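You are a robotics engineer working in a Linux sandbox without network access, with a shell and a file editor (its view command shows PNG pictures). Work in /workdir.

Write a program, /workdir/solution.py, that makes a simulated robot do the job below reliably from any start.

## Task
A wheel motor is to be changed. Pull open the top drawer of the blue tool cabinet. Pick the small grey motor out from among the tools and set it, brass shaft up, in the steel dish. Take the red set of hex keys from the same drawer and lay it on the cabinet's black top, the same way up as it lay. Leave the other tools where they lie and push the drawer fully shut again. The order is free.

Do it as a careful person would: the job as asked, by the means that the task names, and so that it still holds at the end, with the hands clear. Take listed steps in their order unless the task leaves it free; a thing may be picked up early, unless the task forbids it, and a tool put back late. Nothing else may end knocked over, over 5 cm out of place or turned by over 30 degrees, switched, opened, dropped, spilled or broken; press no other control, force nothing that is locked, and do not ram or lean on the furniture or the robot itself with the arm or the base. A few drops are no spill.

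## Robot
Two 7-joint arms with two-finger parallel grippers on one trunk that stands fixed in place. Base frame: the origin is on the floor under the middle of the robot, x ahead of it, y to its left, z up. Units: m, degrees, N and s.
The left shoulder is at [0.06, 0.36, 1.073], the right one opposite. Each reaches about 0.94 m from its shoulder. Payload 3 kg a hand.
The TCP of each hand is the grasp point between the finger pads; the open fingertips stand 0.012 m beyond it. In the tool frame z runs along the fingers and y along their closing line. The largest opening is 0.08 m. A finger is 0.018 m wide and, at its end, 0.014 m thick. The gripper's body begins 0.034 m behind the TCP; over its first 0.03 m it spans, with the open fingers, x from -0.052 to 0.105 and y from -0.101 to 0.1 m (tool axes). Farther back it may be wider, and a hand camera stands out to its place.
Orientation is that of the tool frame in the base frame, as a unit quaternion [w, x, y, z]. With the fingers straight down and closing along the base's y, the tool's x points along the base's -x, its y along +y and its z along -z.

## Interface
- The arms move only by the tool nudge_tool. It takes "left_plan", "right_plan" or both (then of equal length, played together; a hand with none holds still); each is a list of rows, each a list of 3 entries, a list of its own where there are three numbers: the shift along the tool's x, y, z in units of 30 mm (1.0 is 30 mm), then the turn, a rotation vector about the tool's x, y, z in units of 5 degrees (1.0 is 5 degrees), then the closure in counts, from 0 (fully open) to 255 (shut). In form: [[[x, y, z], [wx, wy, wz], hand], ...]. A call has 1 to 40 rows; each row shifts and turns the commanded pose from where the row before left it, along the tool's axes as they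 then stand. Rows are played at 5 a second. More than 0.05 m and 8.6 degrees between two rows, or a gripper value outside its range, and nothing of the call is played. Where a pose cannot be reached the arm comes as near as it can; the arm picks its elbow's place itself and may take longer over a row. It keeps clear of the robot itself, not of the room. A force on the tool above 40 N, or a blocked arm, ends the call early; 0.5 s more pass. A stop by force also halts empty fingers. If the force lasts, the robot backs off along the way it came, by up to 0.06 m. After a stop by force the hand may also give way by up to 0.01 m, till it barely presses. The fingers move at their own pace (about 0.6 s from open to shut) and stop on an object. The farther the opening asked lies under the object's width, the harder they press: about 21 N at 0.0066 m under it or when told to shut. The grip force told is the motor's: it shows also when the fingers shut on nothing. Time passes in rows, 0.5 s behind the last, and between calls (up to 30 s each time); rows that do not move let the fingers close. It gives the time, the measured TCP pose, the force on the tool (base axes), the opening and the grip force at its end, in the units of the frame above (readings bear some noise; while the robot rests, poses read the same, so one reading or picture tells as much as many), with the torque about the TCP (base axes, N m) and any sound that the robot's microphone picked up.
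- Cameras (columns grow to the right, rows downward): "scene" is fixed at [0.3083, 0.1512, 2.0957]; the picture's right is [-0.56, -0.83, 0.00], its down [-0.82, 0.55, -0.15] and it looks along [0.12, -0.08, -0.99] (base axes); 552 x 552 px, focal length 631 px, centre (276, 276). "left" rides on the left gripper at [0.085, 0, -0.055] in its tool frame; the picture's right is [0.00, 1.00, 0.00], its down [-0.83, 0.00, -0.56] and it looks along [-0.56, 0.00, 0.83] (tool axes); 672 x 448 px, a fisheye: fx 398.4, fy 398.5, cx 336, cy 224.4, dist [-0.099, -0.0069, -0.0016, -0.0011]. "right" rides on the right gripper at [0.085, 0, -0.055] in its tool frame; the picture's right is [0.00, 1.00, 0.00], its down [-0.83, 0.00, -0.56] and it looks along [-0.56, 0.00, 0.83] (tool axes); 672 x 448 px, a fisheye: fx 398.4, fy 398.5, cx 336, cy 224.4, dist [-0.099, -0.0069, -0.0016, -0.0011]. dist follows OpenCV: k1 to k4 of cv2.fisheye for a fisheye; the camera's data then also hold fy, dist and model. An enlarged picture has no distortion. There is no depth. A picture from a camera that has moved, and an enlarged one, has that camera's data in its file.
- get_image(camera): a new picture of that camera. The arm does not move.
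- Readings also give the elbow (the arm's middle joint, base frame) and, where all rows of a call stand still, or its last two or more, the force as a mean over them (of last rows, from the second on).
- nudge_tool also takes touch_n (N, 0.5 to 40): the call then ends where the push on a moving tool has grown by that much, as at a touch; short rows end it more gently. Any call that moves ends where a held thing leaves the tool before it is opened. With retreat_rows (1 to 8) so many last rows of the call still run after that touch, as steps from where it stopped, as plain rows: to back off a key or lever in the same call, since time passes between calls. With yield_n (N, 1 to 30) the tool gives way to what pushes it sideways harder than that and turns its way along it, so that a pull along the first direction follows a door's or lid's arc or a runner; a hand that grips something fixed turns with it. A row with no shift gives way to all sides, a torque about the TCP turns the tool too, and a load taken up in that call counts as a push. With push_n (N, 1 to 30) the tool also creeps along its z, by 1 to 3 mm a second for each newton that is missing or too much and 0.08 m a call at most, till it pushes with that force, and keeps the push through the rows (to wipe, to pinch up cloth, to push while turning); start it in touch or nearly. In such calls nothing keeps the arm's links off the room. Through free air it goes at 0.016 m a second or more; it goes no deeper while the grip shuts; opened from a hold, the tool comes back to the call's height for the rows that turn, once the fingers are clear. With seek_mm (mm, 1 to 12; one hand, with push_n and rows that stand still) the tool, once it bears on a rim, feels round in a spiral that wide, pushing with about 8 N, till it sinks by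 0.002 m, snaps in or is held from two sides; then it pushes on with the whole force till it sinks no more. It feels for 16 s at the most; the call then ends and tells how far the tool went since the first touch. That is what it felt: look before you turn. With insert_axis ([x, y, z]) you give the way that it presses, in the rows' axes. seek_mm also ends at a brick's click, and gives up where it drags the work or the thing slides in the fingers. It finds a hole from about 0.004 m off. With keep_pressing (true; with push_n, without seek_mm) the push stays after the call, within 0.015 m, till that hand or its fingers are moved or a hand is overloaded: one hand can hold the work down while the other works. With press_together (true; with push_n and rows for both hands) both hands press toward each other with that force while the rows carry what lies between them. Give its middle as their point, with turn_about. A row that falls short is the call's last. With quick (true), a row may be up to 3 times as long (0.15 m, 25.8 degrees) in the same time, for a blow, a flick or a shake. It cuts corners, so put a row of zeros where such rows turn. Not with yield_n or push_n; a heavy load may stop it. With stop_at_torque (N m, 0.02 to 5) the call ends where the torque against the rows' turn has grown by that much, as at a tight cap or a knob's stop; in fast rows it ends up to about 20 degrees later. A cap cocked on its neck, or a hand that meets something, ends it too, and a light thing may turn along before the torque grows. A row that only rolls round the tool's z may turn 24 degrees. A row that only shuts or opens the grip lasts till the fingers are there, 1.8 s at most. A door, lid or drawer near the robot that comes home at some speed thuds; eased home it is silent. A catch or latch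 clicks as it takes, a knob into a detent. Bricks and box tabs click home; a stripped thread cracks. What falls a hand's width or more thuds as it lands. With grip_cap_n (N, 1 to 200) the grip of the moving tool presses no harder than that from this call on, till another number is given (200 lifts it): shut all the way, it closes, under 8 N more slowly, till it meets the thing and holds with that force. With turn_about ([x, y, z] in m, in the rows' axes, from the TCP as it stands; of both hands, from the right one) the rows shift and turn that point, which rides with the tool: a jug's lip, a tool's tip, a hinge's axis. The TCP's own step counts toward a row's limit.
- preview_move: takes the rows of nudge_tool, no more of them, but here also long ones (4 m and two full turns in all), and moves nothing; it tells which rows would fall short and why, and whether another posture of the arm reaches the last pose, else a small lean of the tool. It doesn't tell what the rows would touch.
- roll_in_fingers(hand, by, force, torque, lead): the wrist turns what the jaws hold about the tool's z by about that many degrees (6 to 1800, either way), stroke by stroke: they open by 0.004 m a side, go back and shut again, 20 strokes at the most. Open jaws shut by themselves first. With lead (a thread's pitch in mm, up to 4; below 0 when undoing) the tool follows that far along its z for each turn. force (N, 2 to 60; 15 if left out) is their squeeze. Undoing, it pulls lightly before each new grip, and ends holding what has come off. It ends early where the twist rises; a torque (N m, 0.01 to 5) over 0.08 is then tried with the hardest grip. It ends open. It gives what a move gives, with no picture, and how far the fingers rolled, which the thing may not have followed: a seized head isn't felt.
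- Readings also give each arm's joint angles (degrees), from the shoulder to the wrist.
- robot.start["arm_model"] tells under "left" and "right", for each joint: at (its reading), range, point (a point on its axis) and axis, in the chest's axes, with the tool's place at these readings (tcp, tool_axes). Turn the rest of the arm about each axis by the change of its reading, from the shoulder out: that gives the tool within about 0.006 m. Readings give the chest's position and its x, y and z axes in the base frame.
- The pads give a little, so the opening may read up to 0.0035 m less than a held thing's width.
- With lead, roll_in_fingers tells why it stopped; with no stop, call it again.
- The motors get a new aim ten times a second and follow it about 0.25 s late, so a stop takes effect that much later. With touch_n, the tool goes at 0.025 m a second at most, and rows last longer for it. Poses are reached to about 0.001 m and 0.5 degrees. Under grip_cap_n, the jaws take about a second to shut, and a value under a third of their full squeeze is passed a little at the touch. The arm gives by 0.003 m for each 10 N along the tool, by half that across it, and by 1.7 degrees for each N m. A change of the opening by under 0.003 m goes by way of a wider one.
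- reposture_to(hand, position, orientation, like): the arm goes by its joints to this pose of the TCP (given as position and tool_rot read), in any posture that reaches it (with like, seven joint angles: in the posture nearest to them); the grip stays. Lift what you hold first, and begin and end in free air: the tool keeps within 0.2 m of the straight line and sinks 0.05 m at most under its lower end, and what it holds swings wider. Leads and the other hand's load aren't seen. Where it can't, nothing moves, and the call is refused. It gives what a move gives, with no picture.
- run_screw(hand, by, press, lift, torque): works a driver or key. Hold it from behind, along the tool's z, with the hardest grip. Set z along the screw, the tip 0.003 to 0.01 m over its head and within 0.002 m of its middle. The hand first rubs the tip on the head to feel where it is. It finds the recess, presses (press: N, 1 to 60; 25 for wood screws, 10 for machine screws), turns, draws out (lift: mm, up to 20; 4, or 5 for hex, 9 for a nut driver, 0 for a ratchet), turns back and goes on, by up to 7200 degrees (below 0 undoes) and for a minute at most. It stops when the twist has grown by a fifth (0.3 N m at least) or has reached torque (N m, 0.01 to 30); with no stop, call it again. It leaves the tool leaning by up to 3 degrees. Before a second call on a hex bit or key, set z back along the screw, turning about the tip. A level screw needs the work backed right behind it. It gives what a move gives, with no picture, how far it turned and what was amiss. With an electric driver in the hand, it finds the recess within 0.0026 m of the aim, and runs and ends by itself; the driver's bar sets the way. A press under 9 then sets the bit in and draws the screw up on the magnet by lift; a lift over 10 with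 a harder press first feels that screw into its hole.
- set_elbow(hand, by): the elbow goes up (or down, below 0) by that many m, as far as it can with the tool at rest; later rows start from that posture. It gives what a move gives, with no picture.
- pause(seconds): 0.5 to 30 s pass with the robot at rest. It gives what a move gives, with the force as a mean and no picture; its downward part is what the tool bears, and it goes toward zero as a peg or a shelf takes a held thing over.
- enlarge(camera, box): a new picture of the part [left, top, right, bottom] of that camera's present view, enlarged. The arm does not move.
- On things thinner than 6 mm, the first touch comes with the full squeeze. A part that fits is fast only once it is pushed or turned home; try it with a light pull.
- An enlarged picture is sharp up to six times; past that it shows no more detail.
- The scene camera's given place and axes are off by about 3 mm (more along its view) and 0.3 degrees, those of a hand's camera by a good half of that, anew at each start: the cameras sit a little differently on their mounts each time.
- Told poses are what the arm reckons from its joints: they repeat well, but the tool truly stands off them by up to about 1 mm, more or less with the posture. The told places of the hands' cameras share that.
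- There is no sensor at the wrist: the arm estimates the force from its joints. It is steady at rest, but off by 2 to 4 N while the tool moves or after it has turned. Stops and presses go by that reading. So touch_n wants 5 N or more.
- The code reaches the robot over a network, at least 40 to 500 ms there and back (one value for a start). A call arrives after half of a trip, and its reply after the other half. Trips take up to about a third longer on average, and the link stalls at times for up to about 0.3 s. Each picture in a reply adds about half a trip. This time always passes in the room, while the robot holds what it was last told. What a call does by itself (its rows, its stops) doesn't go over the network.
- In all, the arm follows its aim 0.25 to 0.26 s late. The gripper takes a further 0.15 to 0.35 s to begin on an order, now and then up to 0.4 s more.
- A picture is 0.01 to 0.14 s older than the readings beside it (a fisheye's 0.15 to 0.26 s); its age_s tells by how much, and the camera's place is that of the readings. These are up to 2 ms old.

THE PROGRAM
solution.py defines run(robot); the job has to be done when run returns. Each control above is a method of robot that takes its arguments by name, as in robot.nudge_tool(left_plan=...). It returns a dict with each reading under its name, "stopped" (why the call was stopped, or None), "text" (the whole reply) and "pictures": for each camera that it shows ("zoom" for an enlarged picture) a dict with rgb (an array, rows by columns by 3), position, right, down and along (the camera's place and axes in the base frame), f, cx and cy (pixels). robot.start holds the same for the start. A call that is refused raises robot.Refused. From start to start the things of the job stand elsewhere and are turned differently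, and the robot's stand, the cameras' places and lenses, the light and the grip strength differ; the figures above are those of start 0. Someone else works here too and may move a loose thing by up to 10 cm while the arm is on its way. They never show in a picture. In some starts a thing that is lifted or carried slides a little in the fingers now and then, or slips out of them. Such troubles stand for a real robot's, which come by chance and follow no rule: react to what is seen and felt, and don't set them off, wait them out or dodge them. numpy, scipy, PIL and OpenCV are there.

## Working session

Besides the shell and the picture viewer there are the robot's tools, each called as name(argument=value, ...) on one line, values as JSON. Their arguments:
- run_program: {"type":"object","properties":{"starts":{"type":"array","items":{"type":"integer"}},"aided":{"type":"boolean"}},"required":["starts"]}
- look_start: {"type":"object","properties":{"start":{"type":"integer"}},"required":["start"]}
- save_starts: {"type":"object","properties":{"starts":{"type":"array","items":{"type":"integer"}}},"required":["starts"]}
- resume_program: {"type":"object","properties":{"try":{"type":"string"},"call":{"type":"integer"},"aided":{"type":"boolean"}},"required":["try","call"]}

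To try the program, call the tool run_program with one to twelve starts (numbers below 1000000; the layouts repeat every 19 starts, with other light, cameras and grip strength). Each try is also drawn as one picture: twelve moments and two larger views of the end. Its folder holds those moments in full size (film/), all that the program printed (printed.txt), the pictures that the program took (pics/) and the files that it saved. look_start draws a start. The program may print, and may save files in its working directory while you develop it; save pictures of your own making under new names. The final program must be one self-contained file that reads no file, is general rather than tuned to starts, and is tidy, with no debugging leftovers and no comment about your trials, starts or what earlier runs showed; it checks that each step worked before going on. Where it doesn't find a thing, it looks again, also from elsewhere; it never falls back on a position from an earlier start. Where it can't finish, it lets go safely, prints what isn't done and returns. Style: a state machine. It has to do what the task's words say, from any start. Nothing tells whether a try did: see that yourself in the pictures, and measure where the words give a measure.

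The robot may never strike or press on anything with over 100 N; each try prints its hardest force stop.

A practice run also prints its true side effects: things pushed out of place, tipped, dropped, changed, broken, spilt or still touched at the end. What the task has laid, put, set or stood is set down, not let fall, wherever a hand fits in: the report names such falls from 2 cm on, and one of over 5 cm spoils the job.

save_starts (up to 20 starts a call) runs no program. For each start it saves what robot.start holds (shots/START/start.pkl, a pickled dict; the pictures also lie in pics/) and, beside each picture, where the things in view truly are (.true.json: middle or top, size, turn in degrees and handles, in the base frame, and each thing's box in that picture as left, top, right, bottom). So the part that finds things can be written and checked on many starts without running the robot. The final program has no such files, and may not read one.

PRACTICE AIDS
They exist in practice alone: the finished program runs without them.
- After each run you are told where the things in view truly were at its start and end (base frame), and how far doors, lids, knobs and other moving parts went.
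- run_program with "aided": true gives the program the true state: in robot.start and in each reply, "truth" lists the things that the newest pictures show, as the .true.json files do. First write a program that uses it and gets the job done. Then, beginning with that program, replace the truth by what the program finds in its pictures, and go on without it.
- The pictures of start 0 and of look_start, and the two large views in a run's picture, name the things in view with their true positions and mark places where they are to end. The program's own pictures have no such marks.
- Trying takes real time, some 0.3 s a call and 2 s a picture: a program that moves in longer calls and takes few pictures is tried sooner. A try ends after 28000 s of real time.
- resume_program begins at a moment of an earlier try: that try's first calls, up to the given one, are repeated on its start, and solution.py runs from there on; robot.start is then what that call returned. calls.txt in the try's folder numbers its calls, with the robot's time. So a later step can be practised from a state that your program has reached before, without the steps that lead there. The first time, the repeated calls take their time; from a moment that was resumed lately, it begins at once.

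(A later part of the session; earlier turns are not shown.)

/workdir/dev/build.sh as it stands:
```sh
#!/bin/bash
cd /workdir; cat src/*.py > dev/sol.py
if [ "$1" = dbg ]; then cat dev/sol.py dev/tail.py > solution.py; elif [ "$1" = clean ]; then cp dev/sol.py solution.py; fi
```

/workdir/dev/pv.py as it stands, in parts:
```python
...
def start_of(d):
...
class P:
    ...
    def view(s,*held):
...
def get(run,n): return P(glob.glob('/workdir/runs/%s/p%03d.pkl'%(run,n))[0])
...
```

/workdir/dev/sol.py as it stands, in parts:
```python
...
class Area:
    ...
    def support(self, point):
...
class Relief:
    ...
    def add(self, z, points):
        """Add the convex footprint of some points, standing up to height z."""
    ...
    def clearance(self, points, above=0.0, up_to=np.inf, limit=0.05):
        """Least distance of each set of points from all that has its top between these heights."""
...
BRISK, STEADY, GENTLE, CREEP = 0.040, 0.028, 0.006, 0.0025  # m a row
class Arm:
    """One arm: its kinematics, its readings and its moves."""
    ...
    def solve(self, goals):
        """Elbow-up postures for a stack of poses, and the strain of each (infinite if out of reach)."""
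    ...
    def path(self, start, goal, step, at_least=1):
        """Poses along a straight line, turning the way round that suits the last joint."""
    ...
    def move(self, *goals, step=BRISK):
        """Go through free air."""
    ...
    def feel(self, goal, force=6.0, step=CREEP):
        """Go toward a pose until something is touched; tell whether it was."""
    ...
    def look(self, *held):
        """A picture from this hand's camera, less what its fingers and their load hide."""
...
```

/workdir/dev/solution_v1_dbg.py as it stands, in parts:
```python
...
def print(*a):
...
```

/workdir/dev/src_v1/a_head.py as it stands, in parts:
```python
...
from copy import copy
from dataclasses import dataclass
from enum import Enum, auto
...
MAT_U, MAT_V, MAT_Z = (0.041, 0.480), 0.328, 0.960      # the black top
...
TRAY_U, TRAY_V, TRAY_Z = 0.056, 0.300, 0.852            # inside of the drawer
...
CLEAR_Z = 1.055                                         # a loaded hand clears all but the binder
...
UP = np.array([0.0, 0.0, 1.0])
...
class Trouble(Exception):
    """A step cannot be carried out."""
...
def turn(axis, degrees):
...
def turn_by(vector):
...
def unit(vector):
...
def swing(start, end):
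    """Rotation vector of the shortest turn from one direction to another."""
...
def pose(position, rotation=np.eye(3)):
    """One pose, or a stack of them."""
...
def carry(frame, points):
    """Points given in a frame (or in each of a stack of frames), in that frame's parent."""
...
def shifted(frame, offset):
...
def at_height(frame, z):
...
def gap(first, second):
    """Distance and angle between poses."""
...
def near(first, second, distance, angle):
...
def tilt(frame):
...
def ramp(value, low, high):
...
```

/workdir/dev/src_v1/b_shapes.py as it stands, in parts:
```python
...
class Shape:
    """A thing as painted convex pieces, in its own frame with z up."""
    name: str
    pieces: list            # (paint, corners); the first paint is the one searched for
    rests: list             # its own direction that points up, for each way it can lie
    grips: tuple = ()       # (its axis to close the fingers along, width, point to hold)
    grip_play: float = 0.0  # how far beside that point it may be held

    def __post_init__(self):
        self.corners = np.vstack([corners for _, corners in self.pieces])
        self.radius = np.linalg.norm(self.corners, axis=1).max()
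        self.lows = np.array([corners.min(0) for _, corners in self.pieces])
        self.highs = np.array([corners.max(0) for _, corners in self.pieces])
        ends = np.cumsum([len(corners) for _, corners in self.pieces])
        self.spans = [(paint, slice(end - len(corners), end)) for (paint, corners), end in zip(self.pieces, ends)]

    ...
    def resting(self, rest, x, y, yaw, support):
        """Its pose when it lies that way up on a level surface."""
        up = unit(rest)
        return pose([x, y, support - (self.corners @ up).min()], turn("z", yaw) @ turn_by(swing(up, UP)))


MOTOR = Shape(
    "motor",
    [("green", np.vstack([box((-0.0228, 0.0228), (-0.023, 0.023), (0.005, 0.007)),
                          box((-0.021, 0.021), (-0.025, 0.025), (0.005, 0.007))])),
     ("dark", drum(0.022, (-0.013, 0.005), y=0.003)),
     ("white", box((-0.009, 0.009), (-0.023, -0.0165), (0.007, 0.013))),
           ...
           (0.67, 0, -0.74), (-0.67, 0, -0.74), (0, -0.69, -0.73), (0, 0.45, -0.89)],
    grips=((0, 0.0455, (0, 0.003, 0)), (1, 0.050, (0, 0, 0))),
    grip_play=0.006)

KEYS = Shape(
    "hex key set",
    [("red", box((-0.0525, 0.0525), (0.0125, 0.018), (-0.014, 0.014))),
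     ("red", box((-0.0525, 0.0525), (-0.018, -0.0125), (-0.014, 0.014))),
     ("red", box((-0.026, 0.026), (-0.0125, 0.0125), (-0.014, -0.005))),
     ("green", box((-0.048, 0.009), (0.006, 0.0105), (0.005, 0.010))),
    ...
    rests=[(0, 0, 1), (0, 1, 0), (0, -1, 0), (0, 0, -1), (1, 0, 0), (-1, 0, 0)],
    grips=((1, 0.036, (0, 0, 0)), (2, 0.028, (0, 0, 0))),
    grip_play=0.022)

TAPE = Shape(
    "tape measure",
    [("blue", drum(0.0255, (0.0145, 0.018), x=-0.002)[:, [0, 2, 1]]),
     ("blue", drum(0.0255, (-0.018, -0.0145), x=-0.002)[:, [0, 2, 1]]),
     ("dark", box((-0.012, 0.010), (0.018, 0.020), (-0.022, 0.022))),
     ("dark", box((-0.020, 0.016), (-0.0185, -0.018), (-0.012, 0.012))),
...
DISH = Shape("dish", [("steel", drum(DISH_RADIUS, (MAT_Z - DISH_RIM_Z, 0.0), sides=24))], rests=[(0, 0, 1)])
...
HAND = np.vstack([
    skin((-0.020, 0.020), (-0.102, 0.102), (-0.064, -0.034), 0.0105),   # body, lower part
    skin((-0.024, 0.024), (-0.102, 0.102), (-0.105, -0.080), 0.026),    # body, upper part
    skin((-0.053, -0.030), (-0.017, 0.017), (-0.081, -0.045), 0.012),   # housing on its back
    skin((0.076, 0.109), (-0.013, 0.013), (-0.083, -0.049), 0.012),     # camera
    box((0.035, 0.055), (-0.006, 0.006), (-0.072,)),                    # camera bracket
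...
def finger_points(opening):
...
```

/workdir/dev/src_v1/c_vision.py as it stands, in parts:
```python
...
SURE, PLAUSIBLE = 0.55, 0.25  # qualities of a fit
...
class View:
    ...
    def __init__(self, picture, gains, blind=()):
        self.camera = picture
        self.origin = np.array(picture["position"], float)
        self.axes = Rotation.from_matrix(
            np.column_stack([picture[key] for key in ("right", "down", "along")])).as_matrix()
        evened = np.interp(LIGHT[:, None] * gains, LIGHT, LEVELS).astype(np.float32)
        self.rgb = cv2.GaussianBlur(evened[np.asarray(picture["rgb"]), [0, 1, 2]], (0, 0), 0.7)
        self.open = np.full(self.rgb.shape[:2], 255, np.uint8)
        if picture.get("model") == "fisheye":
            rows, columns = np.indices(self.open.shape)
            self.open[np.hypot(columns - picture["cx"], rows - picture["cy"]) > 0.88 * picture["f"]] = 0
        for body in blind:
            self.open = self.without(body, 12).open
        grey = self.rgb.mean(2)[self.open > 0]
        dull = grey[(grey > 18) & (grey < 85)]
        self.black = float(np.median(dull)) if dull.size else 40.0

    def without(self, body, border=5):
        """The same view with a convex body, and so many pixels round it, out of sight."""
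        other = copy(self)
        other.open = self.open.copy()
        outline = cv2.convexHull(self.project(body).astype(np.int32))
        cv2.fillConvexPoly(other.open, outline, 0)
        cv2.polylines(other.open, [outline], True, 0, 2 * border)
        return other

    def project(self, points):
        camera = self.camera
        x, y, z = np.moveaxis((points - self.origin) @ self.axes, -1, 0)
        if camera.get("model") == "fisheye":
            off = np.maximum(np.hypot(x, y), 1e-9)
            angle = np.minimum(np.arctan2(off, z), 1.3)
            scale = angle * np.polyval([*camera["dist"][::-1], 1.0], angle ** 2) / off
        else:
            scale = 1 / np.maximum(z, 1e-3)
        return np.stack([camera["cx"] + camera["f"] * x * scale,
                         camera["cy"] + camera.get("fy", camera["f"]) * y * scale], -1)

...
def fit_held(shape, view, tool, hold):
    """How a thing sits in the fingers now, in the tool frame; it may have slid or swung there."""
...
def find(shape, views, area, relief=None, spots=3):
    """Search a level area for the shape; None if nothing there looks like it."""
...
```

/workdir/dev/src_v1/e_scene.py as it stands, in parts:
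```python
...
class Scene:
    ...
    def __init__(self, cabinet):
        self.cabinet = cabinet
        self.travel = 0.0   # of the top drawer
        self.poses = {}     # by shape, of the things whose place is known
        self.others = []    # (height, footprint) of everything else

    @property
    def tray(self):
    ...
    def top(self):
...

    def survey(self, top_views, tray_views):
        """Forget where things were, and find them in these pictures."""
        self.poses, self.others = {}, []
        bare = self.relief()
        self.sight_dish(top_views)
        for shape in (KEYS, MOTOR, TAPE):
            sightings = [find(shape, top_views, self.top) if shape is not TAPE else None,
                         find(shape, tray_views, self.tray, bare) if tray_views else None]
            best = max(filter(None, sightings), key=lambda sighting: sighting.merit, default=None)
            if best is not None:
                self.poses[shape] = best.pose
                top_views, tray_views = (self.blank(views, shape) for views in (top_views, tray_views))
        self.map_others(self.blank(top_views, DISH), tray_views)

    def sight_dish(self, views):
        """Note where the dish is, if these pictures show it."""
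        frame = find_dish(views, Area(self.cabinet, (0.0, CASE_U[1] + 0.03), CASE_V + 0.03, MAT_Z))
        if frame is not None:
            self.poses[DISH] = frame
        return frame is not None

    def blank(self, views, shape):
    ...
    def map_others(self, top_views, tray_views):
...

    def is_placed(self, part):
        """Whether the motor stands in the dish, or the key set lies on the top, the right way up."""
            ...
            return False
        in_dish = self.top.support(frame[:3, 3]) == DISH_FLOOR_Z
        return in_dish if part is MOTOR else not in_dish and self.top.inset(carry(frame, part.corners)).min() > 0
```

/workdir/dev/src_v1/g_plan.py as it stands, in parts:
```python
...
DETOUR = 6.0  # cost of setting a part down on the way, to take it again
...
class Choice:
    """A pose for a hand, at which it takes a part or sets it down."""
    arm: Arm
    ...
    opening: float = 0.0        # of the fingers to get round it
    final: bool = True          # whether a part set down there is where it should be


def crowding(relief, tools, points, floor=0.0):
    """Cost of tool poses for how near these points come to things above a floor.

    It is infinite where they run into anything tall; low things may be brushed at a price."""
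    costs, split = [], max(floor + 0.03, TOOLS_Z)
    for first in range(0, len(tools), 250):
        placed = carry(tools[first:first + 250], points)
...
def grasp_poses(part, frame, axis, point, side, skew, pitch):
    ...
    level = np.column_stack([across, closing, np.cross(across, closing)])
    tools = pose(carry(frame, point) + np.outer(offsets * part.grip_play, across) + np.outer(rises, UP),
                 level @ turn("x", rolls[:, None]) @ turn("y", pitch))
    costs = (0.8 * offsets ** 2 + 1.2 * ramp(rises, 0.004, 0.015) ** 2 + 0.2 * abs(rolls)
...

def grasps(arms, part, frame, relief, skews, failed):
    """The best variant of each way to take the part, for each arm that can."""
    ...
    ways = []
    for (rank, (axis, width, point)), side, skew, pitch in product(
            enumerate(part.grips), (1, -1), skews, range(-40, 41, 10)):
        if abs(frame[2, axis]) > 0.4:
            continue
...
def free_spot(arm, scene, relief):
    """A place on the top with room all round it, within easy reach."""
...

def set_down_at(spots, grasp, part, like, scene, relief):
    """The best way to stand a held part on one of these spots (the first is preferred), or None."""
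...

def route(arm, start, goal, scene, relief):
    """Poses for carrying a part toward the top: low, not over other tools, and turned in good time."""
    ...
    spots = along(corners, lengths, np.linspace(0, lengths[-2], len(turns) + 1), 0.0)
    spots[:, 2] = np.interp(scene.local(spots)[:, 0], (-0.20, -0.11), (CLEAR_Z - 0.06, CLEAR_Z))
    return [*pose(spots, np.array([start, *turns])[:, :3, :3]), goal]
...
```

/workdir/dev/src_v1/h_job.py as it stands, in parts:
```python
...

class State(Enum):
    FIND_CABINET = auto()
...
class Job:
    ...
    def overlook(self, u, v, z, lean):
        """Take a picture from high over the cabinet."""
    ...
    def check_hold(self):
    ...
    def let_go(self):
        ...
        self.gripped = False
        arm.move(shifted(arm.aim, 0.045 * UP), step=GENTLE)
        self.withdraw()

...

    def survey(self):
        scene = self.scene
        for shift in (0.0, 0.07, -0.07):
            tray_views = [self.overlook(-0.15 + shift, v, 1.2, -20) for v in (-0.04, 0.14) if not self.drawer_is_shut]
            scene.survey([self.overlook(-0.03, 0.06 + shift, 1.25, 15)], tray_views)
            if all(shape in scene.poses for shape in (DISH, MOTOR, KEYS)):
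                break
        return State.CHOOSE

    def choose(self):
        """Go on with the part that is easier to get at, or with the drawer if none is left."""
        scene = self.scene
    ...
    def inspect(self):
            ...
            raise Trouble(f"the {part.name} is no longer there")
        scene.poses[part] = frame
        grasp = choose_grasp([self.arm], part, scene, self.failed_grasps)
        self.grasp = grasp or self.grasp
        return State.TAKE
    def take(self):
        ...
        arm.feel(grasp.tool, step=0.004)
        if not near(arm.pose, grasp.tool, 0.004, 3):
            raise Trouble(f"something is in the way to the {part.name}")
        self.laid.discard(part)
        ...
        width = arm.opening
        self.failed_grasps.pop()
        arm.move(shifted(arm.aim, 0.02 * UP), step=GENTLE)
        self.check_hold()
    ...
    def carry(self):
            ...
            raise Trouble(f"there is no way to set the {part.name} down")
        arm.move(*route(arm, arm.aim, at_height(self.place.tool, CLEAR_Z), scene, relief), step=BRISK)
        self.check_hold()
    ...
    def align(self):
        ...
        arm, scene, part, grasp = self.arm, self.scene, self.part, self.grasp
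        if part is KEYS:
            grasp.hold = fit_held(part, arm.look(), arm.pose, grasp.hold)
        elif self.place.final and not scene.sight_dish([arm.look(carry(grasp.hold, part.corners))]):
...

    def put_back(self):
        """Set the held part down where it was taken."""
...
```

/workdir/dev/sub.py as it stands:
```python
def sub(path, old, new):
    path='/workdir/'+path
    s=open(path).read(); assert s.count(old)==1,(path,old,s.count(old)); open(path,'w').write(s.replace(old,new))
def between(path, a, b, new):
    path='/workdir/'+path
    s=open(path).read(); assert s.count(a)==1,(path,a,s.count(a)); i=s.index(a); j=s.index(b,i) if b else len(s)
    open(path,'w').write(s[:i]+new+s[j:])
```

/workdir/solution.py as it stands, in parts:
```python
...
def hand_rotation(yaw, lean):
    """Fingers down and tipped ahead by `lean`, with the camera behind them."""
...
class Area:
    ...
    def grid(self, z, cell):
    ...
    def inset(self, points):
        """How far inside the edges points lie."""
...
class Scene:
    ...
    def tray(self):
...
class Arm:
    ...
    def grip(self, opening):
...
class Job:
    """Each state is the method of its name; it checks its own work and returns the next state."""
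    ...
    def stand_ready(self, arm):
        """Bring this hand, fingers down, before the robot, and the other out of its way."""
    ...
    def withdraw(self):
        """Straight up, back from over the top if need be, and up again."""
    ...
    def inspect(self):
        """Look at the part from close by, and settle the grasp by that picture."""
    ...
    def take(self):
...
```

View /workdir/dev/m.png

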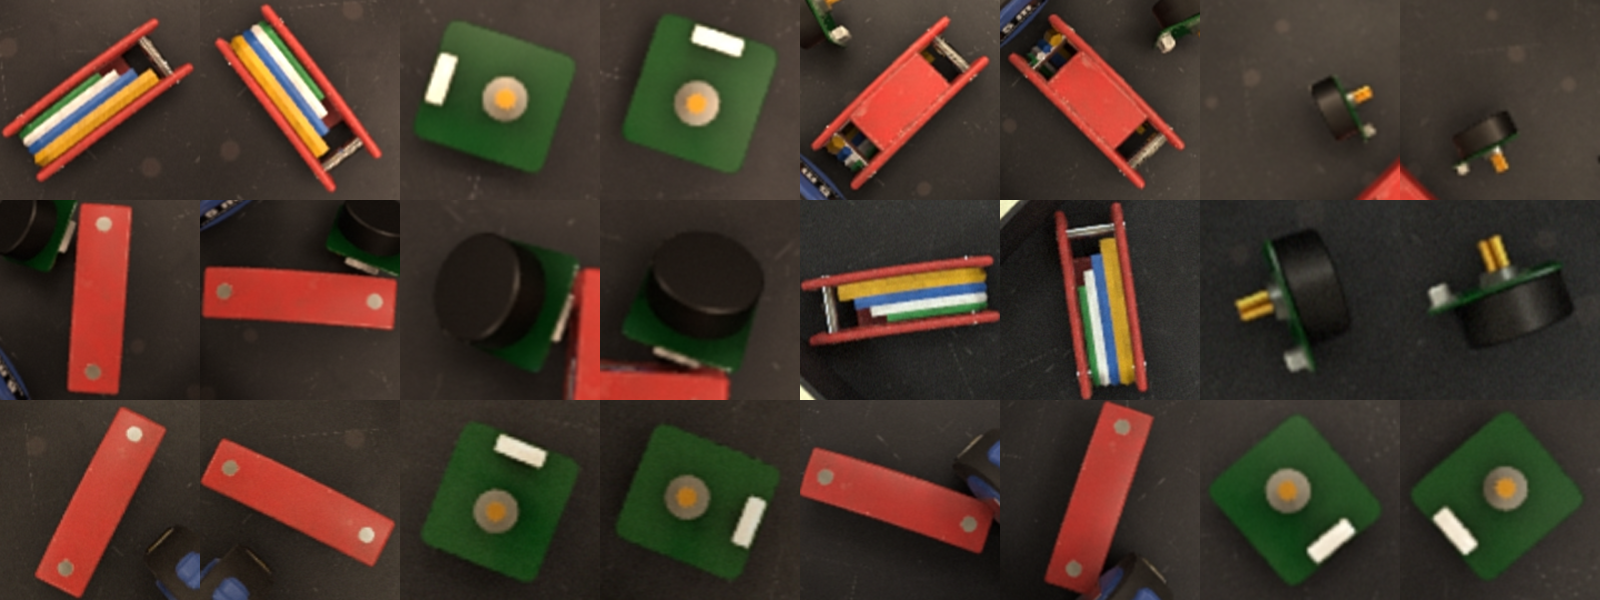

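```bash
cd /workdir && python - <<'E'
import sys;sys.path.insert(0,'dev')
from sub import *
# shapes
sub('src/b_shapes.py','''    grip_play: float = 0.0  # how far beside that point it may be held
''','')
sub('src/b_shapes.py','''(1, 0.050, (0, 0, 0))),
    grip_play=0.006)''','''(1, 0.050, (0, 0, 0))))''')
sub('src/b_shapes.py','''(2, 0.028, (0, 0, 0))),
    grip_play=0.022)''','''(2, 0.028, (0, 0, 0))))''')
sub('src/b_shapes.py','''turn("z", yaw) @ turn_by(swing(up, UP)))
''','''turn("z", yaw) @ turn_by(swing(up, UP)))

    def regrasps(self, start, end):
        """How often it must be taken and set down to turn it from one way up to another."""
        angle = np.linalg.norm(swing(start, end))
        about_a_grip = any(abs(start[axis]) + abs(end[axis]) < 0.2 for axis, _, _ in self.grips)
        return 0 if angle < 15 else 1 if angle < 100 and about_a_grip else 2
''')
# vision
between('src/c_vision.py','''        for body in blind:''','''    def project(self''','''        for body in blind:
            self.blot(self.open, body, border=12)
        grey = self.rgb.mean(2)[self.open > 0]
        dull = grey[(grey > 18) & (grey < 85)]
        self.black = float(np.median(dull)) if dull.size else 40.0

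    def blot(self, image, body, border):
        """Set to zero the pixels that show a convex body, and so many round it."""
        outline = cv2.convexHull(self.project(body).astype(np.int32))
        cv2.fillConvexPoly(image, outline, 0)
        cv2.polylines(image, [outline], True, 0, 2 * border)

    def without(self, body):
        """The same view with a convex body blacked out."""
        other = copy(self)
        other.rgb = self.rgb.copy()
        self.blot(other.rgb, body, border=5)
        return other

''')
# scene
between('src/e_scene.py','''    def survey(self''','''    def sight_dish''','''    def survey(self, top_views, tray_views):
        """Forget where things were and find them in these pictures; tell whether that left no doubt."""
        self.poses, self.others = {}, []
        bare = self.relief()
        sure = self.sight_dish(top_views)
        for shape in (KEYS, MOTOR, TAPE):
            sightings = [find(shape, top_views, self.top) if shape is not TAPE else None,
                         find(shape, tray_views, self.tray, bare) if tray_views else None]
            best = max(filter(None, sightings), key=lambda sighting: sighting.merit, default=None)
            if best is not None:
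                self.poses[shape] = best.pose
                top_views, tray_views = (self.blank(views, shape) for views in (top_views, tray_views))
            if shape is not TAPE and (best is None or best.quality < SURE or tilt(best.pose) > 15):
                sure = False
        self.map_others(self.blank(top_views, DISH), tray_views)
        return sure

''')
sub('src/e_scene.py','''        self.others = []    # (height, footprint) of everything else
''','''        self.others = []    # (height, footprint) of everything else
        self.ways_up = {MOTOR: UP}  # each part's own direction that is to point up in the end
''')
between('src/e_scene.py','''    def is_placed(self''','''        in_dish = self.top.support(frame''','''    def way_up(self, part):
        """The part's own direction that points up now."""
        return self.poses[part][2, :3]

    def is_tipped(self, part):
        return part in self.ways_up and part.regrasps(self.way_up(part), self.ways_up[part]) > 0

    def is_placed(self, part):
        """Whether the motor stands in the dish, or the key set lies on the top, the right way up."""
        frame = self.poses.get(part)
        if frame is None or self.is_tipped(part) or frame[2, 3] < MAT_Z:
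            return False
''')
# plan
between('src/g_plan.py','''    final: bool = True''','''def crowding''','''    final: bool = True          # whether a part set down there is where it should be

    @property
    def hover(self):
        """The pose over it at which a loaded hand is clear of things on the top."""
        return at_height(self.tool, max(CLEAR_Z, self.tool[2, 3] + 0.06))


''')
between('src/g_plan.py','''    tools = pose(carry(frame, point) + np.outer(offsets''','''                 level @ turn("x"''','''    spread = carry(frame, part.corners) - carry(frame, point)
    play, lift = 0.6 * (np.ptp(spread @ across) / 2 - 0.014), max(spread[:, 2].max() - 0.035, 0.0)
    tools = pose(carry(frame, point) + np.outer(offsets * play, across) + np.outer(lift + rises, UP),
''')
sub('src/g_plan.py','''def grasps(arms, part, frame, relief, skews, failed):''','''def grasps(arms, part, frame, relief, skews, pitches, failed):''')
sub('src/g_plan.py','''    for (rank, (axis, width, point)), side, skew, pitch in product(
            enumerate(part.grips), (1, -1), skews, range(-40, 41, 10)):
''','''    for (rank, (axis, width, point)), side, skew, pitch in product(enumerate(part.grips), (1, -1), skews, pitches):
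''')
between('src/g_plan.py','''def set_down_at(''','''def route(''','''def set_down_at(spots, up, grasp, part, like, scene, relief):
    """The best way to rest a held part that way up on one of these spots (the first is preferred), or None."""
    arm = grasp.arm
    yaws = range(0, 360, 15)
    frames = np.array([part.resting(up, spot[0], spot[1], yaw, scene.top.support(spot))
                       for spot in spots for yaw in yaws])
    tools = frames @ np.linalg.inv(grasp.hold)
    if carry(tools[0], np.vstack([finger_points(grasp.opening), HAND]))[:, 2].min() < MAT_Z + 0.002:
        return None
    costs = np.repeat(np.arange(len(spots)), len(yaws)) + gap(tools, like)[1] / 150
    costs += np.maximum(arm.solve(tools)[1], arm.solve(shifted(tools, 0.08 * UP))[1])
    usable = np.isfinite(costs)
    if not usable.any():
        return None
    tools, costs = tools[usable], costs[usable] + crowding(relief, tools[usable], HAND)
    costs += 3 * ramp(relief.clearance(carry(tools, HAND), CLEAR_Z), 0.035, 0.005)
    best = np.argmin(costs)
    return Choice(arm, tools[best], costs[best]) if np.isfinite(costs[best]) else None


def ways_to_right(part, now, wanted):
    """Ways up in which to set a tipped part down next, with their costs. Left leaning, it settles by itself."""
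    back = unit(swing(wanted, now))
    for lean in (0, 15, 30):
        yield turn_by(lean * back) @ wanted, lean / 15
    for rest in part.rests:
        if part.regrasps(now, wanted) > part.regrasps(rest, wanted) == part.regrasps(now, rest) == 1:
            yield rest, DETOUR


def choose_place(grasp, part, like, scene, relief):
    """Where to set a held part down: at its goal, or else on the top for another grasp; None if nowhere."""
    now, tipped = scene.way_up(part), scene.is_tipped(part)
    if part is MOTOR and DISH in scene.poses and not tipped:
        middle = scene.poses[DISH][:3, 3]
        nearer = middle + 0.01 * unit((grasp.arm.shoulder - middle) * [1, 1, 0])
        place = set_down_at([middle, nearer], now, grasp, part, like, scene, relief)
        if place is not None:
            return place
    spots, final, places = [free_spot(grasp.arm, scene, relief)], part is KEYS and not tipped, []
    for up, cost in ways_to_right(part, now, scene.ways_up[part]) if tipped else [(now, 0.0)]:
        place = set_down_at(spots, up, grasp, part, like, scene, relief)
        if place is not None:
            places.append(replace(place, cost=place.cost + cost + DETOUR * (not final), final=final))
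    return min(places, key=lambda one: one.cost, default=None)


def choose_grasp(arms, part, scene, failed):
    """The grasp that is cheapest together with its set-down, or None."""
    relief, tipped = scene.relief(without=part), scene.is_tipped(part)
    pitches = range(-60, 61, 10) if tipped or failed else range(-40, 41, 10)
    best, least = None, np.inf
    for skews in ((0,), (-10, 10), (-20, 20), (-30, 30)):
        if least < 1.0 + 0.13 * skews[-1] + 3 * DETOUR * tipped:
            break
        found = grasps(arms, part, scene.poses[part], relief, skews, pitches, failed)
        for grasp in sorted(found, key=lambda one: one.cost):
            if grasp.cost >= least:
                break
            place = choose_place(grasp, part, grasp.tool, scene, relief)
            if place is not None and grasp.cost + place.cost < least:
                best, least = grasp, grasp.cost + place.cost
    return best


''')
sub('src/g_plan.py','''(CLEAR_Z - 0.06, CLEAR_Z))''','''(goal[2, 3] - 0.06, goal[2, 3]))''')
sub('src/a_head.py','from dataclasses import dataclass','from dataclasses import dataclass, replace')
# job
between('src/h_job.py','''    def survey(self):''','''    def choose(self):''','''    def survey(self):
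        """Find everything afresh, from more sides as long as there is any doubt."""
        top_views, tray_views = [], []
        for over_tray, over_top in OUTLOOKS:
            tray_views += [self.overlook(*outlook) for outlook in over_tray if not self.drawer_is_shut]
            top_views.append(self.overlook(*over_top))
            if self.scene.survey(top_views, tray_views):
                break
        return State.CHOOSE

''')
sub('src/h_job.py','''class State(Enum):''','''# Where the hand goes to look (u, v toward its own side, z, lean): round by round, twice
# over the open drawer and once over the top.
OUTLOOKS = ((((-0.15, -0.04, 1.20, -20), (-0.15, 0.14, 1.20, -20)), (-0.03, 0.06, 1.25, 15)),
            (((-0.08, 0.18, 1.13, 35), (-0.08, -0.08, 1.13, 35)), (0.05, -0.10, 1.20, 30)),
            (((-0.10, -0.12, 1.13, 0), (-0.10, 0.20, 1.13, 0)), (0.03, 0.20, 1.20, 35)))


class State(Enum):''')
sub('src/h_job.py','''        scene.poses[part] = frame
''','''        scene.poses[part] = frame
        scene.ways_up.setdefault(part, scene.way_up(part))
''')
sub('src/h_job.py','''        arm.move(shifted(arm.aim, 0.045 * UP), step=GENTLE)
''','''        top = carry(arm.aim @ self.grasp.hold, self.part.corners)[:, 2].max()
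        arm.move(at_height(arm.aim, top + 0.035), step=GENTLE)
''')
sub('src/h_job.py','''        if not near(arm.pose, grasp.tool, 0.004, 3):
''','''        if not near(arm.pose, grasp.tool, min(0.004 * len(self.failed_grasps) ** 2, 0.02), 3):
''')
sub('src/h_job.py','''        self.failed_grasps.pop()
''','''        self.failed_grasps.clear()
        self.tries[State.ALIGN] = 0
''')
sub('src/h_job.py','''at_height(self.place.tool, CLEAR_Z), scene, relief), step=BRISK)''','''self.place.hover, scene, relief))''')
between('src/h_job.py','''        if part is KEYS:
            grasp.hold''','''    def put_back''','''        if self.tries[State.ALIGN] > 4:
            raise Trouble(f"the {part.name} cannot be set down there")
        if part is KEYS:
            grasp.hold = fit_held(part, arm.look(), arm.pose, grasp.hold)
        elif self.place.final and not scene.sight_dish([arm.look(carry(grasp.hold, part.corners))]):
            raise Trouble("the dish is no longer there")
        self.check_hold()
        self.place = choose_place(grasp, part, arm.aim, scene, scene.relief(without=part))
        return State.SET_DOWN if self.place and near(self.place.hover, arm.aim, 0.025, 35) else State.CARRY

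    def set_down(self):
        """Lower the part until it touches, and let go only if that is at the right height."""
        arm, tool = self.arm, self.place.tool
        arm.move(shifted(tool, 0.055 * UP), step=STEADY)
        touched = arm.feel(shifted(tool, -0.02 * UP), step=0.0035)
        self.check_hold()
        sunk = 0.016 if arm.opening > self.grasp.width - 0.008 else 0.04  # in the fingers, at the most
        if not touched or arm.pose[2, 3] > tool[2, 3] + sunk:
            arm.move(self.place.hover, step=STEADY)
            return State.ALIGN
        if self.place.final:
            self.laid.add(self.part)
        self.let_go()
        return State.SURVEY

''')
E
dev/build.sh dbg
cat > dev/t9.py <<'E'
# offline: can tipped parts be righted?
import sys,time;sys.path.insert(0,'dev')
from pv import *
rng=np.random.default_rng(int(sys.argv[1]))
for run in('016_start11','016_start18','016_start13'):
    d='/workdir/runs/'+run;fs=sorted(glob.glob(d+'/p*.pkl'));ps=[P(f) for f in fs[1:4]]
    st=dict(start_of(d));arms=[Arm(None,st,h) for h in('right','left')]
    sc=ps[2].scene;print(run,sc.survey([ps[2].view()],[p.view() for p in ps[:2]]));sc.ways_up[KEYS]=UP
    for part in(MOTOR,KEYS):
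        f0=sc.poses[part]
        for rest in part.rests[1:]:
            sc.poses[part]=part.resting(rest,*f0[:2,3],rng.uniform(0,360),TRAY_Z);o=[];t0=time.time()
            for k in range(4):
                g=choose_grasp(arms,part,sc,[])
                if g is None:o.append('NONE');break
                p=choose_place(g,part,g.tool,sc,sc.relief(without=part));fr=p.tool@g.hold
                pit=lambda T:np.degrees(np.arcsin(-T[2,0]))
                o.append('%s %.1f+%.1f p%.0f>%.0f t%.0f'%(g.arm.side[0],g.cost,p.cost,pit(g.tool),pit(p.tool),tilt(fr)))
                if p.final:break
                if tilt(fr)<50: fr=pose(part.resting(UP,*fr[:2,3],0,MAT_Z)[:3,3],turn_by(swing(fr[:3,2],UP))@fr[:3,:3])
                sc.poses[part]=fr
            print('  ',part.name[:3],rest,' | '.join(o),'%.0fs'%(time.time()-t0))
        sc.poses[part]=f0
E
python dev/t9.py 0
```

```text
016_start11 True
   mot (1, 0, 0.05) r 3.9+7.5 p-50>22 t15 | l 2.9+1.3 p-40>-40 t0 6s
   mot (-1, 0, 0.05) l 6.4+9.2 p-0>-57 t30 | l 0.6+0.7 p20>20 t0 1s
   mot (0, -1, 0) l 6.5+10.3 p-0>-60 t30 | l 1.6+0.1 p-30>-30 t0 2s
   mot (0, 1, 0.33) r 4.0+8.3 p-0>-42 t30 | r 1.7+2.8 p-40>-40 t0 6s
   mot (0.67, 0, -0.74) r 7.2+13.4 p-10>-59 t87 | r 1.1+8.5 p10>-47 t30 | r 2.2+2.8 p-40>-40 t0 10s
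   mot (-0.67, 0, -0.74) l 1.0+12.4 p-20>31 t87 | r 1.7+7.5 p30>-42 t15 | r 2.3+2.7 p-40>-40 t0 8s
   mot (0, -0.69, -0.73) l 4.4+12.3 p-30>17 t90 | r 0.5+8.6 p10>-50 t30 | r 1.8+2.4 p-40>-40 t0 7s
   mot (0, 0.45, -0.89) NONE 4s
   hex (0, 1, 0) r 1.2+13.4 p20>-70 t90 | r 0.5+8.0 p20>-55 t15 | r 0.3+0.0 p-0>0 t0 2s
   hex (0, -1, 0) r 2.0+13.3 p20>-70 t90 | r 1.0+8.9 p10>-50 t30 | r 0.3+0.0 p-0>0 t0 2s
   hex (0, 0, -1) r 0.7+13.3 p20>-70 t90 | r 0.8+7.9 p20>-55 t15 | r 0.3+0.0 p-0>0 t0 2s
   hex (1, 0, 0) l 0.5+8.6 p20>-55 t15 | r 0.1+0.0 p-0>0 t0 2s
   hex (-1, 0, 0) r 0.8+7.9 p20>-55 t15 | r 0.3+0.0 p-0>0 t0 2s
016_start18 True
   mot (1, 0, 0.05) l 7.8+8.9 p-0>-57 t30 | l 0.1+0.0 p-0>-0 t0 1s
   mot (-1, 0, 0.05) NONE 2s
   mot (0, -1, 0) r 6.3+11.3 p-0>-60 t30 | l 0.1+0.0 p-0>-0 t0 3s
   mot (0, 1, 0.33) l 8.0+8.6 p-10>-50 t30 | l 0.3+0.0 p-10>-10 t0 2s
   mot (0.67, 0, -0.74) r 2.2+12.3 p-30>21 t87 | r 1.2+8.8 p10>-47 t30 | l 0.1+0.0 p-0>-0 t0 2s
   mot (-0.67, 0, -0.74) NONE 2s
   mot (0, -0.69, -0.73) NONE 2s
   mot (0, 0.45, -0.89) NONE 2s
   hex (0, 1, 0) r 1.9+13.6 p10>-80 t90 | l 0.5+8.9 p-0>-60 t30 | r 0.2+0.0 p-0>-0 t0 2s
   hex (0, -1, 0) l 2.5+14.2 p20>-70 t90 | r 0.8+7.8 p20>-55 t15 | l 0.1+0.0 p-0>0 t0 2s
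   hex (0, 0, -1) l 1.1+13.6 p10>-80 t90 | l 0.8+7.8 p20>-55 t15 | r 0.2+0.0 p-0>0 t0 2s
   hex (1, 0, 0) l 0.9+7.8 p20>-55 t15 | r 0.2+0.0 p-0>-0 t0 2s
   hex (-1, 0, 0) r 0.8+8.4 p-20>40 t30 | l 0.1+0.0 p-0>0 t0 2s
016_start13 True
   mot (1, 0, 0.05) l 2.1+9.1 p-0>-57 t30 | l 0.0+0.0 p-0>0 t0 1s
   mot (-1, 0, 0.05) l 1.3+8.4 p-30>27 t30 | l 0.1+0.0 p-0>-0 t0 1s
   mot (0, -1, 0) l 3.5+7.6 p-50>25 t15 | l 0.1+0.0 p-0>0 t0 1s
   mot (0, 1, 0.33) l 6.6+8.6 p-10>-52 t30 | l 0.2+0.0 p-0>0 t0 1s
   mot (0.67, 0, -0.74) NONE 2s
   mot (-0.67, 0, -0.74) l 7.2+13.6 p-10>-59 t87 | l 0.8+10.6 p-0>-57 t30 | l 0.0+0.0 p-0>-0 t0 3s
   mot (0, -0.69, -0.73) l 7.4+13.2 p-10>-56 t90 | l 1.1+7.5 p30>-45 t15 | l 0.2+0.0 p-0>-0 t0 2s
   mot (0, 0.45, -0.89) NONE 3s
   hex (0, 1, 0) l 3.5+13.3 p20>-70 t90 | l 0.5+8.3 p20>-55 t15 | l 0.2+0.0 p-0>-0 t0 2s
   hex (0, -1, 0) l 6.9+13.8 p-0>-89 t90 | l 1.7+8.3 p-40>35 t15 | l 0.1+0.0 p-0>-0 t0 3s
   hex (0, 0, -1) l 3.9+13.4 p20>-70 t90 | l 0.4+8.8 p-0>-60 t30 | l 0.3+0.2 p-0>0 t0 2s
   hex (1, 0, 0) l 0.3+8.6 p10>-50 t30 | l 0.2+0.1 p-0>-0 t0 1s
   hex (-1, 0, 0) l 0.9+8.2 p20>-55 t15 | l 0.2+0.0 p-0>0 t0 2s
```

```bash
cd /workdir && python - <<'E'
import sys;sys.path.insert(0,'dev')
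from sub import *
between('src/g_plan.py','''    back = unit(swing(wanted, now))''','''def choose_place''','''    back, needed = unit(swing(wanted, now)), part.regrasps(now, wanted)
    for lean in (0, 15, 30):
        yield turn_by(lean * back) @ wanted, (lean / 18) ** 2
    for rest in part.rests:
        if needed > part.regrasps(rest, wanted) == part.regrasps(now, rest) == 1:
            yield rest, DETOUR
    yield now, needed * DETOUR + 3


''')
sub('src/g_plan.py','''    costs += np.maximum(arm.solve(tools)[1], arm.solve(shifted(tools, 0.08 * UP))[1])
''','''    costs += np.maximum(arm.solve(tools)[1], arm.solve(shifted(tools, 0.08 * UP))[1])
    costs += 6 * ramp(180 - tilt(tools[0]), 45, 90)
''')
E
dev/build.sh dbg; python dev/t9.py 0 | awk 'NR%2==1' | cut -c1-150
cat > dev/tumble.py <<'E'

# ---- dev only: leave the parts tumbled, then let the job go on
def tumble(job, part, rng):
    job.survey(); sc = job.scene
    job.part, job.grasp = part, choose_grasp(job.arms[:1], part, sc, [])
    if job.grasp is None: return
    job.inspect(); job.take(); arm = job.arm
    rel = sc.relief(without=part); spots = sc.tray.grid(TRAY_Z, 0.01).reshape(-1, 3)
    room = np.minimum(rel.clearance(spots[:, None], TRAY_Z + 0.002, limit=0.10), sc.tray.inset(spots) - 0.02) - 0.05 * abs(spots[:, 0] - 0.45) - 0.05 * abs(spots[:, 1] + 0.05)
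    spot = spots[np.argmax(room)]
    arm.move(at_height(arm.aim, 1.1))
    base = pose([spot[0], spot[1], 1.1], hand_rotation(0, 0)); arm.move(base)
    a = rng.choice([70, 85]); 
    R = turn("y", -a) @ hand_rotation(90 if part is KEYS or rng.random() < 0.5 else 130, 0)
    arm.move(pose([spot[0], spot[1], 1.1], R)); arm.move(pose([spot[0], spot[1], rng.uniform(1.03, 1.06)], R))
    arm.grip(0.08); job.gripped = False; arm.move(pose([spot[0], spot[1], 1.1], R), base); job.stand_ready(arm)
_open = Job.open_drawer
def open_and_tumble(job):
    r = _open(job); rng = np.random.default_rng(int(job.robot.start["left_position"][0] * 1e4))
    for part in (KEYS, MOTOR):
        for k in range(3):
            try: tumble(job, part, rng); break
            except Trouble as t: print("TUMBLE:", t); job.gripped = False; job.arm.grip(0.08); job.withdraw()
    print("TUMBLED:")
    return r
Job.open_drawer = open_and_tumble
E
cat dev/tumble.py >> solution.py
```

```text
016_start11 True
   mot (-1, 0, 0.05) l 6.4+11.6 p-0>-57 t30 | l 0.6+0.7 p20>20 t0 1s
   mot (0, 1, 0.33) r 4.0+9.1 p-0>-42 t30 | r 1.7+2.8 p-40>-40 t0 6s
   mot (-0.67, 0, -0.74) l 1.0+12.4 p-20>31 t87 | r 1.7+7.2 p30>-42 t15 | r 2.3+2.7 p-40>-40 t0 9s
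   mot (0, 0.45, -0.89) r 0.1+21.0 p-10>-10 t153 | r 1.6+13.8 p30>-51 t72 | r 0.6+7.1 p20>-37 t15 | r 1.7+2.8 p-40>-40 t0 10s
   hex (0, -1, 0) r 2.0+16.6 p20>-70 t90 | r 1.0+10.3 p10>-50 t30 | r 0.3+0.0 p-0>0 t0 3s
   hex (1, 0, 0) l 2.7+7.4 p-40>35 t15 | r 0.2+0.0 p-0>0 t0 3s
016_start18 True
   mot (-1, 0, 0.05) NONE 2s
   mot (0, 1, 0.33) l 8.0+10.1 p-10>-50 t30 | l 0.3+0.0 p-10>-10 t0 3s
   mot (-0.67, 0, -0.74) NONE 2s
   mot (0, 0.45, -0.89) NONE 2s
   hex (0, -1, 0) l 2.5+17.5 p20>-70 t90 | r 1.9+7.3 p30>-45 t15 | l 0.1+0.0 p-0>-0 t0 3s
   hex (1, 0, 0) r 1.6+7.3 p-40>35 t15 | l 0.2+0.0 p-0>-0 t0 3s
016_start13 True
   mot (-1, 0, 0.05) l 2.3+7.5 p30>-42 t15 | l 0.0+0.0 p-0>-0 t0 2s
   mot (0, 1, 0.33) l 6.6+10.3 p-10>-52 t30 | l 0.2+0.0 p-0>0 t0 1s
   mot (-0.67, 0, -0.74) l 7.2+15.5 p-10>-59 t87 | l 4.0+9.5 p10>-47 t30 | l 0.0+0.0 p-0>-0 t0 4s
   mot (0, 0.45, -0.89) l 0.4+21.3 p-20>-20 t153 | l 5.2+13.6 p30>-51 t72 | l 0.3+7.3 p10>-47 t15 | l 0.2+0.0 p-0>0 t0 6s
   hex (0, -1, 0) l 8.3+18.4 p10>-80 t90 | l 2.2+7.5 p30>-45 t15 | l 0.2+0.1 p-0>0 t0 5s
   hex (1, 0, 0) l 0.3+10.0 p10>-50 t30 | l 0.2+0.1 p-0>-0 t0 2s
```

run_program(starts=[13,15,17,27], aided=true)

```text
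start 13: the program ran to its end; ended at 849 s after 423 calls; force stops 0; side effects: motor tipped; hex key set was dropped, not set down; motor was dropped, not set down; picture: runs/020_start13/film.png
truly, at the start (base frame, m): top tool cabinet drawer middle [0.711, 0.05, 0.872], slid to 0.0 (shut 0.0, open 0.375); weigh dish top [0.653, -0.006, 0.971], turned -19.0 degrees; tool cabinet top top [0.81, 0.05, 0.96], turned -90.0 degrees; weighing dish middle [0.653, -0.006, 0.977], turned -19.0 degrees; ring binder middle [0.87, 0.33, 1.119], turned -90.0 degrees; second tool cabinet drawer middle [0.711, 0.05, 0.779], slid to 0.0 (shut 0.0, open 0.375); solder reel middle [0.9, -0.15, 0.972], turned 180.0 degrees
truly, at the end (base frame, m): top tool cabinet drawer middle [0.711, 0.05, 0.872], slid to -0.0 (shut 0.0, open 0.375); spare wheel motor middle [0.863, 0.143, 0.982], turned 49.0 degrees; weigh dish top [0.653, -0.006, 0.971], turned -19.0 degrees; hex key set middle [0.69, 0.168, 0.974], turned 105.0 degrees; tool cabinet top top [0.81, 0.05, 0.96], turned -90.0 degrees
truly, parts that move: top tool cabinet drawer slides from 0 (shut) to 375 (open) mm: 0 at the start, 0 to 360.1 on the way, -0 at the end; second tool cabinet drawer slides from 0 (shut) to 375 (open) mm: 0 at the start, 0 to 0 on the way, 0 at the end; third tool cabinet drawer slides from 0 (shut) to 375 (open) mm: 0 at the start, 0 to 0 on the way, 0 at the end; fourth tool cabinet drawer slides from 0 (shut) to 375 (open) mm: 0 at the start, 0 to 0 on the way, 0 at the end; motor shaft turns from 0 (shut) to 360 (open) degrees: 0 at the start, -0.2 to 0 on the way, -0.2 at the end

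start 15: the program ran to its end; ended at 1177 s after 574 calls; force stops 0; side effects: motor was dropped, not set down; hex key set was dropped, not set down; picture: runs/020_start15/film.png
truly, at the start (base frame, m): top tool cabinet drawer middle [0.711, 0.0, 0.872], slid to 0.0 (shut 0.0, open 0.375); weigh dish top [0.679, 0.047, 0.971], turned 71.0 degrees; tool cabinet top top [0.81, 0.0, 0.96], turned -90.0 degrees; weighing dish middle [0.679, 0.047, 0.977], turned 71.0 degrees; ring binder middle [0.87, 0.28, 1.119], turned -90.0 degrees
truly, at the end (base frame, m): top tool cabinet drawer middle [0.711, 0.0, 0.872], slid to -0.0 (shut 0.0, open 0.375); spare wheel motor middle [0.679, 0.048, 0.984], turned -45.0 degrees; weigh dish top [0.679, 0.047, 0.971], turned 71.0 degrees; hex key set middle [0.7, -0.216, 0.974], turned 90.0 degrees; tool cabinet top top [0.81, 0.0, 0.96], turned -90.0 degrees
truly, parts that move: top tool cabinet drawer slides from 0 (shut) to 375 (open) mm: 0 at the start, 0 to 360.4 on the way, -0 at the end; second tool cabinet drawer slides from 0 (shut) to 375 (open) mm: 0 at the start, 0 to 0 on the way, 0 at the end; third tool cabinet drawer slides from 0 (shut) to 375 (open) mm: 0 at the start, 0 to 0 on the way, 0 at the end; fourth tool cabinet drawer slides from 0 (shut) to 375 (open) mm: 0 at the start, 0 to 0 on the way, 0 at the end; motor shaft turns from 0 (shut) to 360 (open) degrees: -0 at the start, -0 to 0.9 on the way, 0.3 at the end

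start 17: the program ran to its end; ended at 514 s after 267 calls; force stops 0; side effects: motor was dropped, not set down; hex key set was dropped, not set down; picture: runs/020_start17/film.png
truly, at the start (base frame, m): top tool cabinet drawer middle [0.761, 0.1, 0.872], slid to 0.0 (shut 0.0, open 0.375); weigh dish top [0.72, 0.213, 0.971], turned 90.0 degrees; tool cabinet top top [0.86, 0.1, 0.96], turned -90.0 degrees; weighing dish middle [0.72, 0.213, 0.977], turned 90.0 degrees; ring binder middle [0.92, 0.38, 1.119], turned -90.0 degrees; solder reel middle [0.95, -0.1, 0.972], turned 180.0 degrees
truly, at the end (base frame, m): top tool cabinet drawer middle [0.761, 0.1, 0.872], slid to -0.0 (shut 0.0, open 0.375); spare wheel motor middle [0.719, 0.212, 0.984], turned -61.0 degrees; weigh dish top [0.72, 0.213, 0.971], turned 90.0 degrees; hex key set middle [0.751, -0.124, 0.974], turned 90.0 degrees; tool cabinet top top [0.86, 0.1, 0.96], turned -90.0 degrees
truly, parts that move: top tool cabinet drawer slides from 0 (shut) to 375 (open) mm: 0 at the start, 0 to 360.8 on the way, -0 at the end; second tool cabinet drawer slides from 0 (shut) to 375 (open) mm: 0 at the start, 0 to 0 on the way, 0 at the end; third tool cabinet drawer slides from 0 (shut) to 375 (open) mm: 0 at the start, 0 to 0 on the way, 0 at the end; fourth tool cabinet drawer slides from 0 (shut) to 375 (open) mm: 0 at the start, 0 to 0 on the way, 0 at the end; motor shaft turns from 0 (shut) to 360 (open) degrees: -0 at the start, -0 to -0 on the way, 0 at the end

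start 27: the program ran to its end; ended at 724 s after 354 calls; force stops 1, the hardest at 40 N; side effects: hex key set was dropped, not set down; motor was dropped, not set down; picture: runs/020_start27/film.png
truly, at the start (base frame, m): top tool cabinet drawer middle [0.711, 0.05, 0.872], slid to 0.0 (shut 0.0, open 0.375); weigh dish top [0.791, 0.074, 0.971], turned -172.0 degrees; tool cabinet top top [0.81, 0.05, 0.96], turned -90.0 degrees; weighing dish middle [0.791, 0.074, 0.977], turned -172.0 degrees; ring binder middle [0.87, 0.33, 1.119], turned -90.0 degrees; second tool cabinet drawer middle [0.711, 0.05, 0.779], slid to 0.0 (shut 0.0, open 0.375); solder reel middle [0.9, -0.15, 0.972], turned 180.0 degrees; solder reel middle [0.95, -0.22, 0.972], turned 180.0 degrees; parts bin middle [0.845, -0.5, 0.862], turned -90.0 degrees; nut middle [0.802, -0.516, 0.807], turned -5.0 degrees
truly, at the end (base frame, m): top tool cabinet drawer middle [0.711, 0.05, 0.872], slid to -0.0 (shut 0.0, open 0.375); spare wheel motor middle [0.791, 0.074, 0.984], turned 29.0 degrees; weigh dish top [0.791, 0.074, 0.971], turned -172.0 degrees; hex key set middle [0.669, 0.198, 0.974], turned 106.0 degrees; tool cabinet top top [0.81, 0.05, 0.96], turned -90.0 degrees
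truly, parts that move: top tool cabinet drawer slides from 0 (shut) to 375 (open) mm: 0 at the start, 0 to 360.6 on the way, -0 at the end; second tool cabinet drawer slides from 0 (shut) to 375 (open) mm: 0 at the start, 0 to 0 on the way, 0 at the end; third tool cabinet drawer slides from 0 (shut) to 375 (open) mm: 0 at the start, 0 to 0 on the way, 0 at the end; fourth tool cabinet drawer slides from 0 (shut) to 375 (open) mm: 0 at the start, 0 to 0 on the way, 0 at the end; motor shaft turns from 0 (shut) to 360 (open) degrees: -0 at the start, -0 to -0 on the way, 0 at the end
```

```bash
cd /workdir && cat > dev/tb.sh <<'E'
#!/bin/bash
cd /workdir; for d in runs/$1; do echo $d; awk '/TUMBLED/{f=1} f' $d/log.txt | grep -E '^[A-Z_]+:|^Not|CRASH|== survey|seen:|== set_down|== put' | awk '/== survey/{s=1;next} /seen:/{if(s)print;s=0;next} {print}' | sed 's/dish [^|]*| //; s/| tape.*//; s/ \+/ /g; s/the commanded pose.*//' | cut -c1-130 | uniq | head -${2:-24}; done
E
chmod +x dev/tb.sh; dev/tb.sh '020*'
```

```text
runs/020_start13
TUMBLED:
 seen: hex [-0. -1.] 0 t90/90 | moto [-1. -1.] -1 t138/140 
TAKE: something is in the way to the hex key set
 seen: hex [-0. -3.] -1 t90/90 | moto [-1. -3.] 0 t138/140 
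== set_down
 seen: hex [ 1. -2.] 91 t90/90 | moto [-1. -2.] 1 t138/140 
== set_down
 seen: hex [ 0. -4.] 0 t0/0 | moto [43. 6.] 27 t0/140 cpu 0.9
INSPECT: the motor is no longer there
 seen: hex [ 0. -3.] 0 t0/0 | moto [-1. -2.] -0 t138/140 
== set_down
 seen: hex [ 0. -2.] -1 t0/0 | moto [-1. -2.] -0 t138/140 
== set_down
 seen: hex [ 0. -2.] -1 t0/0 
 seen: hex [ 0. -1.] -1 t0/0 | moto [-3. -4.] -4 t87/85 cpu 6.2
== set_down
 seen: hex [ 0. -2.] -1 t0/0 cpu 6.7
Not done: the motor does not stand shaft up in the dish.
runs/020_start15
TUMBLED:
 seen: hex [-2. -1.] -0 t90/90 | moto [-2. -1.] -1 t137/137 
== set_down
 seen: hex [ 1. -2.] 180 t90/90 | moto [-1. -1.] 0 t90/90 
TAKE: the motor is no longer there
 seen: hex [-2. -1.] -0 t90/90 | moto [ 2. -1.] 95 t87/90 
TAKE: the motor is no longer there
 seen: hex [-2. -2.] -0 t90/90 | moto [-4. 1.] 0 t90/90 
== set_down
 seen: hex [-2. -1.] -0 t90/90 | moto [ 1. -1.] -93 t87/90 
TAKE: the motor is no longer there
 seen: hex [-2. -1.] -0 t90/90 | moto [-3. 2.] 0 t90/90 
== set_down
 seen: hex [-2. -1.] -0 t90/90 | moto [-3. 2.] -1 t0/0 
== set_down
 seen: hex [-2. -1.] -0 t90/90 | moto [10. 0.] 90 t0/0 
== set_down
 seen: hex [-1. 1.] -89 t90/90 | moto [-2. -1.] -1 t0/0 
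TAKE: the hex key set is no longer there
 seen: hex [-0. 1.] 91 t90/90 | moto [-1. -0.] 1 t0/0 
== set_down
 seen: hex [-4. 1.] 0 t0/0 | moto [-0. -3.] 85 t0/0 
== set_down
 seen: hex [-3. 1.] -0 t0/0 | moto [-0. -3.] 84 t0/0 
runs/020_start17
TUMBLED:
 seen: hex [ 1. -2.] -1 t90/90 | moto [ 0. -1.] 1 t0/0 
== set_down
 seen: hex [ 0. -1.] 3 t90/90 | moto [ 1. -1.] 1 t0/0 
CARRY: the left hand did not get there (stopped in row 17 (left hand): the held thing left the tool; 
 seen: hex [-1. -1.] 0 t0/0 | moto [ 0. -1.] 1 t0/0 
== set_down
 seen: hex [ 2. -2.] -0 t0/0 | moto [7. 6.] -1 t0/0 
 seen: hex [ 2. -1.] -0 t0/0 | moto [7. 6.] -1 t0/0 cpu 0.4
runs/020_start27
TUMBLED:
 seen: hex [-2. -0.] 0 t90/90 | moto [-2. -2.] -3 t90/90 
== set_down
 seen: hex [-1. 1.] 180 t90/90 | moto [-2. 0.] 0 t0/0 
== set_down
 seen: hex [-1. 1.] -180 t90/90 | moto [-1. 1.] 0 t0/0 
== set_down
 seen: hex [-3. 0.] 92 t90/90 | moto [-1. 1.] 0 t0/0 
== set_down
 seen: hex [-2. 1.] -0 t0/0 | moto [13. 0.] -1 t0/0 
TAKE: the left hand did not get there (stopped in row 7 (left hand): the force on the tool passed its limit at 40 N (the readings 
 seen: hex [-2. 0.] 0 t0/0 | moto [13. 0.] -1 t0/0 
== set_down
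 seen: hex [-1. 1.] -0 t0/0 | moto [13. 1.] -1 t0/0 
 seen: hex [-2. -3.] -1 t0/0 | moto [-3. -2.] 2 t0/0 cpu 0.4
```

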